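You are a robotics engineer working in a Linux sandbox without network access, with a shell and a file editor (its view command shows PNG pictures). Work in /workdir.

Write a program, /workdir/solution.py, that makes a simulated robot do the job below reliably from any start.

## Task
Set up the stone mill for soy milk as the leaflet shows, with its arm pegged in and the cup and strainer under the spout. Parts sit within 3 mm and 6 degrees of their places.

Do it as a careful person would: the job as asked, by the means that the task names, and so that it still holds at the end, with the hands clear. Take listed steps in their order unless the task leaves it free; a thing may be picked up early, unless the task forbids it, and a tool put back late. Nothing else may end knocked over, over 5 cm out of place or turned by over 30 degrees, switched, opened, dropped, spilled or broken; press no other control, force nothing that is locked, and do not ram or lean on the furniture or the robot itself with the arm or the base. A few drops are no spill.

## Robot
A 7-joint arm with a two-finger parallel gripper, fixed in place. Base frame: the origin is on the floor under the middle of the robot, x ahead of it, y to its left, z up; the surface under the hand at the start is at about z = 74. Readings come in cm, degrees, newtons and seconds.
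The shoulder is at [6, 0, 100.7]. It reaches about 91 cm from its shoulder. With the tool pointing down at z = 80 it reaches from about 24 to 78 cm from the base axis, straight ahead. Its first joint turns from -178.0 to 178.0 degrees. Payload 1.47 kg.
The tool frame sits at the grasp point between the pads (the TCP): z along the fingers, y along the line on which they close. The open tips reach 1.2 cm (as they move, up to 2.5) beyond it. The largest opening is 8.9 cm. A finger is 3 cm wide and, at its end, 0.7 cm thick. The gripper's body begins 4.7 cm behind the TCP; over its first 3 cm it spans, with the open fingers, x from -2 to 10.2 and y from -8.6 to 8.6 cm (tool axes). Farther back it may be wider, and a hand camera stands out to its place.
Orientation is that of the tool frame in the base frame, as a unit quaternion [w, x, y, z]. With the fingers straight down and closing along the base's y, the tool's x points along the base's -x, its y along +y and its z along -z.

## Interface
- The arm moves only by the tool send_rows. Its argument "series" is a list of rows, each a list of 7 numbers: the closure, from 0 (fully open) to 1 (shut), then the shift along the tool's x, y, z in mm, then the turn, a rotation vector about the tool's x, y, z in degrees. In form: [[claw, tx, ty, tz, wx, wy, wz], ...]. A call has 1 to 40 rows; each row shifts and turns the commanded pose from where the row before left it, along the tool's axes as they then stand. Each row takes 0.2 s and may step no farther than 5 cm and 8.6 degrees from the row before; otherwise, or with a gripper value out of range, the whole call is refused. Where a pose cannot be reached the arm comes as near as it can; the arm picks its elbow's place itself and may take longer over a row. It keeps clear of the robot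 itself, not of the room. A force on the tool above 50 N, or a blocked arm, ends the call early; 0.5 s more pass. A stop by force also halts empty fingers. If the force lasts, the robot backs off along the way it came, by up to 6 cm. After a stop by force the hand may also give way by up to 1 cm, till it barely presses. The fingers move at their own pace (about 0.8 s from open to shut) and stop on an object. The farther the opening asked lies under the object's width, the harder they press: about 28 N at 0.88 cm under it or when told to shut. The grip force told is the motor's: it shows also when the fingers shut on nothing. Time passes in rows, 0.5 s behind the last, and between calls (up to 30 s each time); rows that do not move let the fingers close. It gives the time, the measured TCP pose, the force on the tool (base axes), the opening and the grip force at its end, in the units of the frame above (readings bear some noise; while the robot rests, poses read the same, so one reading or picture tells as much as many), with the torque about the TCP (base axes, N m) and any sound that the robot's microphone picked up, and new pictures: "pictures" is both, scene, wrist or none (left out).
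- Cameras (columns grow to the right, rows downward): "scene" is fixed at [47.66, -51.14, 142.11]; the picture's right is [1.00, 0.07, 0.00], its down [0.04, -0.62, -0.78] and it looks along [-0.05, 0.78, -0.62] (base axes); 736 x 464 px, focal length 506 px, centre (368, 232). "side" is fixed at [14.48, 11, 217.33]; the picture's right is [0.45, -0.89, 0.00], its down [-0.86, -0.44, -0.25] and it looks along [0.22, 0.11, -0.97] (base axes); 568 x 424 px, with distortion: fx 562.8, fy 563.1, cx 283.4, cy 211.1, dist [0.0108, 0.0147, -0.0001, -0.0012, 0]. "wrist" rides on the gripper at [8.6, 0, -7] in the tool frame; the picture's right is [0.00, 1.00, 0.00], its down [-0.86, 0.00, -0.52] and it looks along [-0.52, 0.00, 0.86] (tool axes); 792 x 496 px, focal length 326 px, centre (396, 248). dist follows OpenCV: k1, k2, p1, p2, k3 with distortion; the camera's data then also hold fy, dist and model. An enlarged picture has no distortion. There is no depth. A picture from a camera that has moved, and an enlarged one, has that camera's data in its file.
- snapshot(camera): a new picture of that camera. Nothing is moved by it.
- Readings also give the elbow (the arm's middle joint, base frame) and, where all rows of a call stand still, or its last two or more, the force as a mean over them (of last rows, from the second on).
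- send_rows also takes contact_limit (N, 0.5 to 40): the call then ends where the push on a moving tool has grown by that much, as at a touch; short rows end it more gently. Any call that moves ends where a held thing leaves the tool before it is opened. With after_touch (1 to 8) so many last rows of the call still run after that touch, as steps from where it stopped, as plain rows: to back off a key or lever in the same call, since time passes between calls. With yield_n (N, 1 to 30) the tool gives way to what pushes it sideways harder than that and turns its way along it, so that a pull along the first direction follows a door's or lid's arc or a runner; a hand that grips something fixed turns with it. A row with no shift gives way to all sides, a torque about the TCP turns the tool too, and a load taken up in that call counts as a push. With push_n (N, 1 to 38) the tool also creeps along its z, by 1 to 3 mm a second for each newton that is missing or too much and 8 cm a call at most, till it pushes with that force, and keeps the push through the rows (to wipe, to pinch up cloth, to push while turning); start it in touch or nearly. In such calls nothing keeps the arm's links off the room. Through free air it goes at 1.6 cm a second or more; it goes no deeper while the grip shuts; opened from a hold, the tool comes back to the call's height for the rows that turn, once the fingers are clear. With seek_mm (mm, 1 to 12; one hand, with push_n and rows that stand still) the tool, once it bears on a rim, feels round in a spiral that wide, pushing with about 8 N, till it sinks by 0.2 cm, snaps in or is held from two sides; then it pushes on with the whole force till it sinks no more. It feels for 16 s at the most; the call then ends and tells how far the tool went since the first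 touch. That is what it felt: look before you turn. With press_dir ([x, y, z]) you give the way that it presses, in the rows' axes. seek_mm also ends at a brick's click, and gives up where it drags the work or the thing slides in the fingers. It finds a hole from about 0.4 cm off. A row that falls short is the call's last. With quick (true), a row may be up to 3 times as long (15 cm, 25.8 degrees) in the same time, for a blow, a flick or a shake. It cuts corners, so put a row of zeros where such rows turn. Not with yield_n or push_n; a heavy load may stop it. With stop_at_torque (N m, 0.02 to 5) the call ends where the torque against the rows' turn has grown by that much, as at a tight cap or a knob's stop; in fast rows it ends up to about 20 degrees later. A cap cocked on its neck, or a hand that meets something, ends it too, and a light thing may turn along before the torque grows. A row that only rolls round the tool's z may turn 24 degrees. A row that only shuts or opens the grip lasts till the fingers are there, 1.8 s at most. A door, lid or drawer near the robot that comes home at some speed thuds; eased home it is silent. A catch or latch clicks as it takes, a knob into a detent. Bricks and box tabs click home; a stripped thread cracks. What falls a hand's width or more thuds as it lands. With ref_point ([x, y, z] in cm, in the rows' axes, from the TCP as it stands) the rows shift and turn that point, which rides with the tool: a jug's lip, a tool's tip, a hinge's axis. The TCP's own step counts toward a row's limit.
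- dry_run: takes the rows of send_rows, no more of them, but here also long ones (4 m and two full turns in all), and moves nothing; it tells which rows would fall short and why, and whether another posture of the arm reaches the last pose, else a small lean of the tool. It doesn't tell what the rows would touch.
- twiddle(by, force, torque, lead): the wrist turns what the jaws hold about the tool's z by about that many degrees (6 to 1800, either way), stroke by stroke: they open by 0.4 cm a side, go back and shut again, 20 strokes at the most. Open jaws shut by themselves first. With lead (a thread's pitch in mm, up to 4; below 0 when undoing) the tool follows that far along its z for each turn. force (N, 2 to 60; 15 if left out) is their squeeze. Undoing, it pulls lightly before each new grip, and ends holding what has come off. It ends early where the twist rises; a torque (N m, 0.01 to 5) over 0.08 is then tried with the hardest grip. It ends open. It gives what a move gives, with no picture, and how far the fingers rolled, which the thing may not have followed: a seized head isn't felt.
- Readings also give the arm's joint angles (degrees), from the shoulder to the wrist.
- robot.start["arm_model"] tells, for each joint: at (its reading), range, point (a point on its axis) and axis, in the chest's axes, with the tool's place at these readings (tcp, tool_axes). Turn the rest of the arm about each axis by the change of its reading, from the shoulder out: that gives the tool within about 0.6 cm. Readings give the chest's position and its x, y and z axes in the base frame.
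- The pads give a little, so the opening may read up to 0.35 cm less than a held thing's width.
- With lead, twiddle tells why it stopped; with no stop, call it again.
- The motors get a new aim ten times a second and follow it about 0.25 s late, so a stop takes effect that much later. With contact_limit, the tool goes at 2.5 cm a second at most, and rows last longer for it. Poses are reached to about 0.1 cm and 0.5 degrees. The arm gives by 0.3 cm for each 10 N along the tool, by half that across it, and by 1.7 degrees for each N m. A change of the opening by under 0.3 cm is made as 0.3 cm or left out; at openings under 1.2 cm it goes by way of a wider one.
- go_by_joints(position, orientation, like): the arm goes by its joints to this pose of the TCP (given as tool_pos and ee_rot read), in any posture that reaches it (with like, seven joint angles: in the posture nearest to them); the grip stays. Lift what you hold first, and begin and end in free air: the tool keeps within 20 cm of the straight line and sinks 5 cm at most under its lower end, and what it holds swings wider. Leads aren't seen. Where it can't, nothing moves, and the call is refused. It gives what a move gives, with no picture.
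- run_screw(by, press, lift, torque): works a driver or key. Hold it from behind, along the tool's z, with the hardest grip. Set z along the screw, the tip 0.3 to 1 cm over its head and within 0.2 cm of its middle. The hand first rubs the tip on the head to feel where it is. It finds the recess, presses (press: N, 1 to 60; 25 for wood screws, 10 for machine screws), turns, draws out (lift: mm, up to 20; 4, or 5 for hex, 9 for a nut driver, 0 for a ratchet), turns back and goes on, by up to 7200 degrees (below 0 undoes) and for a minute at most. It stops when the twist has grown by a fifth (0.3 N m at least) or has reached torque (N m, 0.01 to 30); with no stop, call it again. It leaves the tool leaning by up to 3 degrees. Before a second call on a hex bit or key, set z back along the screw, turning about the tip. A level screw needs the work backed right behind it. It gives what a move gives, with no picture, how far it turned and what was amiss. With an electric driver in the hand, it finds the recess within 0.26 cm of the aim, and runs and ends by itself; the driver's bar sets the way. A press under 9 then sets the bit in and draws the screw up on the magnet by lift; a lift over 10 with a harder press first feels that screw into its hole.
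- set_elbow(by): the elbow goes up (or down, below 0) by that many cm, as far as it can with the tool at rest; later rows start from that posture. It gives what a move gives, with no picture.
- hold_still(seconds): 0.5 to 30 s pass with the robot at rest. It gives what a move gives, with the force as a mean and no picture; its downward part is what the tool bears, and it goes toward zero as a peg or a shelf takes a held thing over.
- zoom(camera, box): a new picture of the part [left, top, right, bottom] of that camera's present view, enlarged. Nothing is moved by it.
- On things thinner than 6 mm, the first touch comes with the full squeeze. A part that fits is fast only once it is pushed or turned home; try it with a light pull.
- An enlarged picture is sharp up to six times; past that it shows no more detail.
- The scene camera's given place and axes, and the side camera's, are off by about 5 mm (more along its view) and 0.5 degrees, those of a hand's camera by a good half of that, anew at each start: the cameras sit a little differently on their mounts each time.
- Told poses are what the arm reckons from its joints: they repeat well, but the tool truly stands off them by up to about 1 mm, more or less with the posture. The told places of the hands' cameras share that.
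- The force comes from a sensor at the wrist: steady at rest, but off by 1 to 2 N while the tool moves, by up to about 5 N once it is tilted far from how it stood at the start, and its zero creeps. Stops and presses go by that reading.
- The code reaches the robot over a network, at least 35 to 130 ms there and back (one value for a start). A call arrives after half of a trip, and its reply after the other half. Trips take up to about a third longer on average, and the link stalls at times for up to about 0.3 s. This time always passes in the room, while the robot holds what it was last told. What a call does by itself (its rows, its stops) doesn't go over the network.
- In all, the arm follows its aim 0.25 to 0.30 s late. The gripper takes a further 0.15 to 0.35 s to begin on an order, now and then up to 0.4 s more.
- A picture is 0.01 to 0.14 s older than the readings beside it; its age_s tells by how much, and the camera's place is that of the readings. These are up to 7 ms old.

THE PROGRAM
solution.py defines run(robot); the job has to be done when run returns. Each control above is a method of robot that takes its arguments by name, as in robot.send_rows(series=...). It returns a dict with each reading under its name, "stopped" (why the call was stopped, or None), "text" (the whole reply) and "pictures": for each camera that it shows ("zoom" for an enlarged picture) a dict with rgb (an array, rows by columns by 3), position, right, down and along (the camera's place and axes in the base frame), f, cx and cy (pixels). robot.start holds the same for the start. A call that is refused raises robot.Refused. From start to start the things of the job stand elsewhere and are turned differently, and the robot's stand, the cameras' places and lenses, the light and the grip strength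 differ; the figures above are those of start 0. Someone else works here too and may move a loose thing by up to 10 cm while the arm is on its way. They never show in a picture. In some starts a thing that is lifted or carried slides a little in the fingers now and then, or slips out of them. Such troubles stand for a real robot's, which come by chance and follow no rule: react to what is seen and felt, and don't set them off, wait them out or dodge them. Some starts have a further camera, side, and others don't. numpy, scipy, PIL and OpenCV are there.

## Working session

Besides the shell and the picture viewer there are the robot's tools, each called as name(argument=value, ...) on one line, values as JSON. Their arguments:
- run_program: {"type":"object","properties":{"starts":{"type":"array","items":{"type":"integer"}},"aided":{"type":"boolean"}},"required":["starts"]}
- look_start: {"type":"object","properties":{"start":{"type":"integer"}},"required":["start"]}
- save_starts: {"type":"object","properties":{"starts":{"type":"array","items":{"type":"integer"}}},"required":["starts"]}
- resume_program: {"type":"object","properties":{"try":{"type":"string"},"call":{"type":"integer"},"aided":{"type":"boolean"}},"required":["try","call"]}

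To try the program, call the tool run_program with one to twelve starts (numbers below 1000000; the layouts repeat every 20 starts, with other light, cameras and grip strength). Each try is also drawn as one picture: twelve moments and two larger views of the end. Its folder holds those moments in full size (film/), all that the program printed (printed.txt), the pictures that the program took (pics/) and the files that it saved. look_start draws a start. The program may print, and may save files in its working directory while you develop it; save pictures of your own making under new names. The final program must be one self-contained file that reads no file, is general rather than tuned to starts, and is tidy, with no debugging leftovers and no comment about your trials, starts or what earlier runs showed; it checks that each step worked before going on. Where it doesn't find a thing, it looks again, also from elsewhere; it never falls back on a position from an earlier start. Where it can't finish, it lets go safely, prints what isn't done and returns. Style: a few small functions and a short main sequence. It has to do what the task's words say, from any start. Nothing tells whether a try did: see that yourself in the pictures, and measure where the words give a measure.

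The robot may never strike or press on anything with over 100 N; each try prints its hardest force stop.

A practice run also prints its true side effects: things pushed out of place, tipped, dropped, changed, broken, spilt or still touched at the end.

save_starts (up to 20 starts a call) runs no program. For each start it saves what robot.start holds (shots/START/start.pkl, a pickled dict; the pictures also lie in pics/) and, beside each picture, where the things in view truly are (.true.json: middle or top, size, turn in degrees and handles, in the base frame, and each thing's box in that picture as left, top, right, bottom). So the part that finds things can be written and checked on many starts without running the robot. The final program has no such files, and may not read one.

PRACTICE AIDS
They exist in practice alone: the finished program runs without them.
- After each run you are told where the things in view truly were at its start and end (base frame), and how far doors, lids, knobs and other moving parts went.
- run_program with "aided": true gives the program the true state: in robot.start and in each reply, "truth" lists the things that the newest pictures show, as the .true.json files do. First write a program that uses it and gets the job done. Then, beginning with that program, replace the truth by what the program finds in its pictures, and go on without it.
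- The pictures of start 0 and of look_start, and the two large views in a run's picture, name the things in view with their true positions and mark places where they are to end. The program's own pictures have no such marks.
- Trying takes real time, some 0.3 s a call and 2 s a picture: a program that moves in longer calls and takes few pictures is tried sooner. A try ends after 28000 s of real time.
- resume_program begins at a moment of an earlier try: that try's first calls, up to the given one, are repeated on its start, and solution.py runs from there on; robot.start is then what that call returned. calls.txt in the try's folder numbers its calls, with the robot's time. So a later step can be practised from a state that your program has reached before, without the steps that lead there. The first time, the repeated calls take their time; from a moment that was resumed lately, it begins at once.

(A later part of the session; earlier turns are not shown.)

```bash
cd /workdir && cut -c1-230 runs/010_start6/log.txt
```

```text
    0 c0 survey_room
    2 c0  find basin 0.95 [51.2 41.1 79.9]
   31 c24  find basin 1.12 [42.8 38.7 79.9]
   36 c24 mounting [0.9 -5.6 -2.5]mm[-0.4 0.0 -0.1] basin [46.52 41.39 73.99]
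   36 c24 survey_parts
   55 c33  find cup 1.13 [61.8 11.3 77.8]
   58 c33  find hopper 1.47 [54.9 23.8 77.5]
   60 c33  find strainer 1.47 [52.4 4.6 76.7]
   64 c33  find spout 1.62 [44.4 13.2 76.4]
   64 c33 survey_parts
   84 c42  find stone 1.42 [19.7 57.5 77.5]
   93 c42  find arm 1.59 [8.6 64.7 75.8]
   97 c42  find handle 1.89 [-2.7 64.8 75.2]
  101 c42  find peg 1.59 [23.3 51.4 76.4]
  103 c42  find pivot 1.74 [10.3 56.6 76.5]
  103 c42 ===== pivot
  122 c50 seen pivot True col 0.83 edge 0.85 [10.32 56.43 76.36] tilt 4.3 yaw 0.0 | truth[10.4 56.4 76.4] 0 20.0
  128 c50 plan pivot 2 2.06 g 1.45 w 1.2 gap 0.8 tilt 4 beta 0 at [-0.16 0.00 3.95]
  128 c50 pick pivot
  132 c51  grip 2.8 -> 2.76 0.1 F [-0.1 -0.2 -0.2]
  134 c54  seen pivot True col 0.78 edge 0.79 [10.30 56.40 76.36] tilt 4.1 yaw -25.6 | truth[10.4 56.4 76.4] 0 20.0
  136 c55  glide True miss [-0.3 0.1 -0.5] [0.1 -0.2 0.3] F [0.1 -0.1 0.1]
  137 c56  glide True miss [-0.1 0.1 0.2] [0.0 -0.2 -0.2] F [0.3 0.1 0.0]
  138 c57  glide True miss [0.7 -0.2 0.1] [0.1 0.3 0.4] F [0.1 -0.3 -0.1]
  140 c58  grip 0 -> 1.15 27.7 F [0.2 -0.2 0.4]
  141 c59  glide True miss [0.0 -0.4 -0.1] [-0.0 0.0 -0.0] F [0.0 -0.6 -0.9]
  141 c59 insert pivot
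  149 c64  seen pivot True col 0.71 edge 0.82 [46.50 41.30 88.78] tilt 1.0 yaw -72.9 | truth[46.6 41.3 88.8] 2 -27.0
  149 c64  held moved [-0.3 0.3 -0.5] [0.8 0.0 -0.0] w 1.15
  152 c66  seen basin True col 0.83 edge 0.54 [42.73 38.98 79.88] tilt 0.1 yaw -147.8 | truth[42.8 38.9 79.9] 0 -148.0
  152 c66  seat moved [1.3 0.3 -0.1]mm[0.0 0.0 0.0]
  153 c67  glide True miss [-0.0 0.3 -0.4] [0.0 -0.4 -0.0] F [0.0 -0.2 -0.4]
  155 c69  seen pivot True col 0.75 edge 0.86 [46.42 41.33 87.96] tilt 0.6 yaw -72.9 | truth[46.5 41.3 88.0] 2 -27.0
  155 c69  held moved [0.0 -0.0 -0.2] [0.1 -0.4 -0.0] w 1.15
  156 c70  glide True miss [-0.5 0.3 0.2] [0.1 0.4 -0.0] F [0.4 -0.2 -0.4]
  158 c71  glide True miss [0.3 -0.9 0.1] [-0.1 -0.1 -0.0] F [-0.1 -0.2 -0.4]
  162 c72  glide True miss [0.2 0.1 0.0] [-0.1 -0.1 -0.0] F [0.9 -3.4 0.7]
  163 c73  grip 2.8 -> 2.76 0.1 F [-0.6 0.7 1.7]
  175 c83 seen pivot True col 0.79 edge 0.96 [46.52 41.38 85.52] tilt 2.1 yaw -72.9 | truth[46.5 41.3 85.6] 0 -28.0
  175 c83 seated pivot True [0.22 2.05] [-0.14 -0.02 -0.17]
  175 c83 ===== stone
  187 c92 seen stone True col 0.87 edge 0.59 [19.70 57.52 77.40] tilt 0.4 yaw -130.2 | truth[19.8 57.4 77.5] 0 -132.0
  193 c92 plan stone 2 1.55 g 1.27 w 5.2 gap 0.8 tilt 0 beta 0 at [-0.47 0.47 5.94]
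  193 c92 pick stone
  197 c93  grip 6.8 -> 6.77 0.2 F [0.0 -0.2 -0.5]
  200 c96  seen stone True col 0.71 edge 0.70 [19.73 57.48 77.39] tilt 0.2 yaw -130.2 | truth[19.8 57.4 77.5] 0 -132.0
  201 c97  glide True miss [0.5 -0.8 0.4] [0.1 0.0 -0.0] F [-0.1 -0.2 -0.4]
  202 c98  glide True miss [-1.0 0.4 -0.3] [-0.4 -0.2 -0.0] F [0.0 -0.6 -0.4]
  203 c99  glide True miss [0.5 -0.6 0.4] [0.2 0.0 -0.1] F [-0.1 -0.3 -0.2]
  205 c100  grip 0 -> 5.04 27.6 F [-0.1 0.6 -0.3]
  208 c101  glide True miss [0.0 0.3 -0.6] [-0.1 -0.0 0.0] F [0.2 -0.1 -6.5]
  208 c101 insert stone
  217 c107  seen stone True col 0.85 edge 0.61 [46.28 41.34 91.07] tilt 0.4 yaw 122.5 | truth[46.4 41.3 91.2] 0 121.0
  217 c107  held moved [-0.1 0.4 0.6] [0.1 -0.2 0.0] w 5.04
  219 c109  seen basin True col 0.85 edge 0.44 [42.74 39.00 79.87] tilt 0.1 yaw -147.7 | truth[42.8 38.9 79.9] 0 -148.0
  219 c109  seat moved [0.4 -0.2 -0.0]mm[-0.0 0.0 0.2]
  220 c110  glide True miss [0.6 -0.4 0.2] [0.2 0.2 -0.5] F [0.1 -0.7 -6.4]
  222 c112  seen stone True col 0.85 edge 0.61 [46.41 41.30 90.44] tilt 0.3 yaw 122.0 | truth[46.6 41.2 90.6] 0 121.0
  222 c112  held moved [-0.0 0.0 0.1] [-0.0 0.0 0.0] w 5.04
  224 c113  glide True miss [0.1 -0.4 -0.8] [-0.1 -0.0 0.4] F [0.1 -0.4 -6.3]
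  225 c114  glide True miss [-0.6 0.5 0.0] [0.3 0.0 -0.3] F [0.0 -0.3 -6.4]
  230 c115  glide True miss [-0.8 0.1 1.5] [0.3 0.0 0.2] F [0.0 -0.3 -6.3]
  231 c116  grip 6.8 -> 6.79 0.0 F [0.4 -0.4 -0.2]
  244 c125 seen stone True col 0.77 edge 0.60 [46.50 41.41 88.24] tilt 0.1 yaw 117.3 | truth[46.5 41.3 88.3] 0 121.0
  244 c125 seated stone True [0.16 5.06] [0.01 -0.13 -0.09]
  244 c125 ===== arm
  255 c133 seen arm True col 0.85 edge 0.79 [8.44 64.64 75.65] tilt 0.1 yaw -155.4 | truth[8.6 64.5 75.7] 0 -155.0
  256 c133 plan arm 2 1.62 g 1.36 w 2.6 gap 0.8 tilt 0 beta 180 at [7.06 0.00 -2.11]
  256 c133 pick arm
  258 c134  grip 4.2 -> 4.25 0.1 F [0.2 -0.3 -0.3]
  261 c138  seen arm True col 0.88 edge 0.88 [8.51 64.62 75.64] tilt 180.0 yaw -155.4 | truth[8.6 64.5 75.7] 0 -155.0
  262 c139  glide True miss [-0.3 0.8 -0.3] [-0.1 -0.2 0.1] F [0.1 -0.2 0.1]
  263 c140  glide True miss [0.4 -0.1 0.3] [-0.0 0.3 -0.3] F [0.2 -0.4 -0.2]
  264 c141  glide True miss [-0.6 0.3 -0.4] [-0.0 0.3 0.1] F [0.2 -0.2 -0.2]
  267 c142  grip 0 -> 2.59 28.2 F [0.2 -0.5 -0.2]
  268 c143  glide True miss [0.5 -0.2 0.7] [0.1 0.0 -0.0] F [0.2 -0.2 -0.5]
  268 c143 insert arm
  279 c149  seen arm True col 0.91 edge 0.81 [41.29 51.18 89.37] tilt 179.6 yaw 117.1 | truth[41.4 51.1 89.4] 0 117.0
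  279 c149  held moved [0.3 0.4 -0.4] [0.1 -0.1 -0.0] w 2.59
  282 c151  seen stone True col 0.82 edge 0.28 [46.34 41.35 88.24] tilt 0.1 yaw 117.4 | truth[46.5 41.3 88.3] 0 121.0
  282 c151  seat moved [0.2 1.8 0.0]mm[-0.0 0.0 0.1]
  284 c152  glide True miss [-0.2 -0.0 -0.5] [0.2 0.2 0.2] F [0.4 -0.2 -0.4]
  286 c154  seen arm True col 0.91 edge 0.84 [41.64 50.49 87.78] tilt 179.8 yaw 117.6 | truth[41.7 50.5 87.8] 0 118.0
  286 c154  held moved [0.0 0.0 -0.1] [0.1 0.1 0.0] w 2.59
  288 c155  glide True miss [0.1 -0.8 -0.3] [-0.4 0.3 -0.3] F [0.1 -0.3 -0.6]
  289 c156  glide True miss [0.5 0.5 -0.0] [0.1 -0.2 0.2] F [0.4 -0.2 -0.5]
  294 c157  ! send_rows {'contact_limit': 4} stopped in row 11: the force on the tool changed by as much as was asked; the commanded pose now lies on the row's line, as far along as the tool got | ['wrist_force: [-0.5, 0.6, -1.0]'
  294 c157  glide False miss [-11.4 22.3 0.3] [0.1 -0.1 0.1] F [-0.5 0.6 -1.0]
  317 c158  ! send_rows {'push_n': 8, 'seek_mm': 3} stopped in row 3: it sank and bears again, or is held from two sides; the commanded pose is now the measured one | ['wrist_force: [-0.4, 1.0, -1.4]', 'mean force: [-2.36, 5.35, -
  319 c159  grip 4.2 -> 4.25 0.0 F [0.2 -0.2 -0.7]
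  332 c168 seen arm True col 0.88 edge 0.47 [43.28 46.95 87.69] tilt 179.0 yaw 117.1 | truth[43.3 46.9 87.7] 1 119.0
  332 c168 seated arm False [0.31 0.99] [-0.26 0.14 -0.08]
  333 c168 plan arm 2 1.29 g 0.93 w 2.6 gap 0.8 tilt 1 beta 180 at [7.70 0.00 -1.23]
  333 c168 pick arm
  336 c169  grip 4.2 -> 4.25 0.2 F [0.1 0.0 -0.2]
  340 c172  seen arm True col 0.92 edge 0.49 [43.20 46.97 87.62] tilt 178.5 yaw 117.6 | truth[43.3 46.9 87.7] 1 119.0
  341 c173  glide True miss [-0.1 0.9 -0.1] [-0.1 0.2 -0.0] F [0.0 -0.1 -0.5]
  342 c174  glide True miss [-0.2 -0.2 0.3] [0.4 0.2 -0.0] F [0.3 -0.2 -0.2]
  343 c175  glide True miss [0.2 -0.5 -0.9] [-0.3 -0.2 0.0] F [-0.1 -0.1 -0.5]
  346 c176  grip 0 -> 2.59 28.6 F [0.0 -0.3 -0.2]
  349 c177  glide True miss [0.6 0.3 0.0] [0.3 0.1 0.0] F [0.6 -1.3 -4.2]
  349 c177 insert arm
  358 c182  seen arm True col 0.62 edge 0.56 [41.15 51.30 89.14] tilt 179.2 yaw 117.2 | truth[41.2 51.2 89.1] 2 118.0
  358 c182  held moved [-0.1 0.4 1.1] [-0.1 -0.7 0.2] w 2.59
  361 c184  seen stone False col 0.22 edge 0.11 [46.33 41.30 88.24] tilt 0.1 yaw 117.6 | truth[44.7 44.6 89.5] 1 119.0
  361 c184  TROUBLE the stone has moved
  361 c184 end 311.3
```

```bash
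cd /workdir && sed -n '/===== arm/,$p' runs/010_start3/log.txt | grep -v "glide True" | cut -c1-260; grep seek runs/010_start6/log.txt | cut -c200-
```

```text
  250 c125 ===== arm
  263 c134 seen arm True col 0.79 edge 0.84 [49.38 28.16 75.51] tilt 9.8 yaw -5.2 | truth[49.3 28.1 75.5] 10 -5.0
  264 c134 plan arm 2 1.74 g 1.19 w 2.6 gap 0.8 tilt 10 beta 0 at [7.06 0.00 1.82]
  264 c134 pick arm
  266 c135  grip 4.2 -> 4.21 0.1 F [-0.2 -0.6 -0.1]
  272 c140  seen arm True col 0.92 edge 0.82 [49.37 28.15 75.54] tilt 9.7 yaw -5.2 | truth[49.3 28.1 75.5] 10 -5.0
  277 c144  grip 0 -> 2.61 27.4 F [-0.6 -0.2 -0.2]
  279 c145 insert arm
  292 c152  seen arm True col 0.88 edge 0.83 [41.47 11.13 89.46] tilt 0.3 yaw 107.6 | truth[41.5 11.0 89.4] 1 108.0
  292 c152  held moved [0.2 0.3 -0.6] [0.4 0.0 -0.3] w 2.61
  294 c154  seen stone True col 0.35 edge 0.44 [44.44 0.47 88.30] tilt 0.2 yaw 107.3 | truth[44.5 0.3 88.3] 0 108.0
  294 c154  seat moved [0.9 0.8 -0.0]mm[-0.0 0.0 0.2]
  299 c157  seen arm True col 0.84 edge 0.83 [41.36 10.26 87.93] tilt 0.4 yaw 107.2 | truth[41.4 10.2 87.9] 1 107.0
  299 c157  held moved [0.0 0.0 -0.1] [0.1 -0.1 -0.0] w 2.61
  314 c161  grip 4.2 -> 4.25 0.1 F [-0.6 -0.3 -0.1]
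  329 c171 seen arm True col 0.88 edge 0.70 [42.55 6.75 87.74] tilt 0.9 yaw 107.0 | truth[42.5 6.7 87.7] 1 107.0
  329 c171 seated arm True [0.16 0.96] [-0.10 -0.06 -0.11]
  329 c171 ===== peg
  343 c180 seen peg True col 0.92 edge 1.10 [48.94 33.19 76.28] tilt 0.2 yaw -0.0 | truth[48.9 33.1 76.2] 0 91.0
  345 c180 plan peg 2 1.28 g 1.00 w 1.2 gap 0.8 tilt 0 beta 0 at [0.81 -0.00 4.90]
  345 c180 pick peg
  348 c181  grip 2.8 -> 2.85 0.0 F [-0.6 -0.6 0.1]
  350 c184  seen peg True col 0.91 edge 1.19 [48.94 33.19 76.28] tilt 0.2 yaw 120.0 | truth[48.9 33.1 76.2] 0 91.0
  355 c188  grip 0 -> 1.25 28.2 F [-0.8 -0.4 0.1]
  356 c189 insert peg
  363 c194  seen peg True col 0.90 edge 0.97 [43.37 4.09 93.10] tilt 0.7 yaw 107.2 | truth[43.3 4.0 93.1] 0 78.0
  363 c194  held moved [0.2 0.1 0.2] [-0.0 0.4 0.0] w 1.25
  365 c196  seen stone True col 0.36 edge 0.66 [44.52 0.40 88.30] tilt 0.2 yaw 107.4 | truth[44.5 0.3 88.3] 0 108.0
  365 c196  seat moved [-0.9 -0.5 -0.0]mm[-0.0 0.0 0.1]
  369 c199  seen peg True col 0.88 edge 0.97 [43.40 4.04 92.36] tilt 0.1 yaw 107.2 | truth[43.4 3.9 92.3] 0 78.0
  369 c199  held moved [0.1 -0.0 -0.1] [0.0 -0.0 -0.0] w 1.25
  378 c203  grip 2.8 -> 2.81 0.1 F [-0.9 -0.6 0.1]
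  392 c215 seen peg True col 0.93 edge 1.08 [43.47 3.97 89.57] tilt 0.2 yaw 107.2 | truth[43.4 3.8 89.5] 0 78.0
  392 c215 seated peg True [0.08 0.18] [-0.03 -0.06 -0.03]
  392 c215 ===== handle
  406 c225 seen handle True col 0.86 edge 0.72 [34.28 36.69 78.68] tilt 1.0 yaw 0.0 | truth[34.2 36.6 78.6] 0 57.0
  407 c225 plan handle 2 0.88 g 0.60 w 2.2 gap 0.8 tilt 1 beta 0 at [-0.00 0.00 5.58]
  407 c225 pick handle
  409 c226  grip 3.8 -> 3.78 0.0 F [-0.6 -0.7 0.3]
  412 c230  seen handle True col 0.77 edge 0.84 [34.24 36.71 78.68] tilt 1.0 yaw -60.0 | truth[34.2 36.6 78.6] 0 57.0
  418 c234  grip 0 -> 2.15 28.2 F [-1.0 -0.6 0.0]
  420 c235 insert handle
  427 c241  seen handle True col 0.81 edge 0.71 [41.55 10.13 93.51] tilt 1.3 yaw -102.9 | truth[41.5 10.0 93.5] 2 14.0
  427 c241  held moved [0.3 0.0 -0.1] [0.1 -0.4 0.0] w 2.15
  429 c243  seen arm True col 0.82 edge 0.68 [42.57 6.78 87.74] tilt 0.9 yaw 106.9 | truth[42.5 6.7 87.7] 1 107.0
  429 c243  seat moved [0.3 -0.2 -0.0]mm[-0.0 0.0 -0.0]
  433 c246  seen handle True col 0.82 edge 0.80 [41.56 9.99 92.84] tilt 1.0 yaw -102.9 | truth[41.5 9.9 92.8] 2 14.0
  433 c246  held moved [0.0 0.1 -0.1] [0.2 0.0 0.0] w 2.15
  441 c250  grip 3.8 -> 3.78 0.1 F [-0.9 -0.6 0.1]
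  453 c260 seen handle True col 0.89 edge 0.70 [41.61 10.14 90.53] tilt 1.1 yaw -102.9 | truth[41.6 10.0 90.6] 2 13.0
  453 c260 seated handle True [0.19 0.77] [0.07 -0.03 -0.18]
  453 c260 ===== hopper
  465 c269 seen hopper True col 0.91 edge 0.68 [42.25 -25.80 77.45] tilt 0.3 yaw -0.0 | truth[42.2 -25.9 77.4] 0 110.0
  466 c269 plan hopper 2 1.22 g 1.01 w 5.8 gap 0.8 tilt 0 beta 0 at [0.24 -0.00 5.01]
  466 c269 pick hopper
  467 c270  grip 7.4 -> 7.41 0.0 F [-1.2 -0.1 -0.2]
  470 c273  seen hopper True col 0.88 edge 0.67 [42.25 -25.79 77.45] tilt 0.2 yaw 30.0 | truth[42.2 -25.9 77.4] 0 110.0
  476 c277  grip 0 -> 5.69 27.6 F [-1.0 -0.3 0.1]
  478 c278 insert hopper
  488 c283  seen hopper True col 0.92 edge 0.66 [44.61 0.54 94.81] tilt 0.7 yaw 62.7 | truth[44.6 0.5 94.8] 1 143.0
  488 c283  held moved [1.1 -0.0 0.2] [0.3 -0.2 0.0] w 5.69
  491 c285  seen stone True col 0.51 edge 0.56 [44.53 0.38 88.30] tilt 0.2 yaw 107.4 | truth[44.5 0.3 88.3] 0 108.0
  491 c285  seat moved [-0.2 -0.0 -0.0]mm[-0.0 0.0 0.0]
  496 c288  seen hopper True col 0.92 edge 0.66 [44.63 0.41 94.21] tilt 0.2 yaw 62.2 | truth[44.6 0.3 94.2] 0 142.0
  496 c288  held moved [0.1 0.0 -0.1] [-0.0 0.1 0.0] w 5.69
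  508 c292  grip 7.4 -> 7.41 0.1 F [-1.1 -0.3 0.2]
  521 c301 seen hopper True col 0.92 edge 0.68 [44.53 0.42 91.76] tilt 0.3 yaw 62.2 | truth[44.5 0.3 91.7] 0 142.0
  522 c301 seated hopper True [0.05 0.44] [0.05 -0.01 -0.00]
  522 c301 ===== cup
  535 c310 seen cup True col 0.65 edge 0.76 [49.83 -42.00 77.29] tilt 20.1 yaw -0.0 | truth[49.8 -42.1 77.2] 20 81.0
  537 c310 plan cup 2 3.04 g 1.25 w 5.8 gap 0.8 tilt 41 beta 60 at [1.23 -0.00 4.90]
  537 c310 pick cup
  540 c311  grip 7.4 -> 7.41 0.1 F [-0.9 -0.5 0.2]
  545 c316  seen cup True col 0.81 edge 0.72 [49.84 -42.01 77.28] tilt 20.3 yaw -163.9 | truth[49.8 -42.1 77.2] 20 81.0
  550 c320  grip 0 -> 5.77 27.8 F [-0.7 -0.7 0.4]
  552 c321 insert cup
  559 c325  REFUSED go_by_joints it found no way there; nothing moved
  566 c329  REFUSED go_by_joints it found no way there; nothing moved
  574 c333  REFUSED go_by_joints it found no way there; nothing moved
  574 c334  REFUSED go_by_joints it found no way there; nothing moved
  575 c335  REFUSED go_by_joints it found no way there; nothing moved
  575 c335  TROUBLE no free way
  575 c335 end 542.7
', 'mean force: [-2.36, 5.35, -0.97]', 'grip_width: 2.59', 'the tool went since the first touch: [1.1, -2.54, 0.16]', 'stopped in row 3: it sank and bears again, or is held from two sides; the commanded pose is now the measured one']
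```

```bash
cd /workdir && sed -n '321,336p' runs/010_start3/calls.txt | cut -c1-330; ls runs/010_start3 | head -3; du -sh runs/010_start3; df -h /workdir | tail -1
```

```text
321 523.0 s send_rows
322 524.4 s go_by_joints
323 526.3 s go_by_joints
324 528.1 s go_by_joints
325 531.5 s go_by_joints
326 533.5 s go_by_joints
327 535.3 s go_by_joints
328 538.8 s go_by_joints
329 540.8 s go_by_joints
330 542.7 s go_by_joints
calls.txt
film
film.png
63M	runs/010_start3
/dev/vda        252G  2.4G   79G   3% /
```

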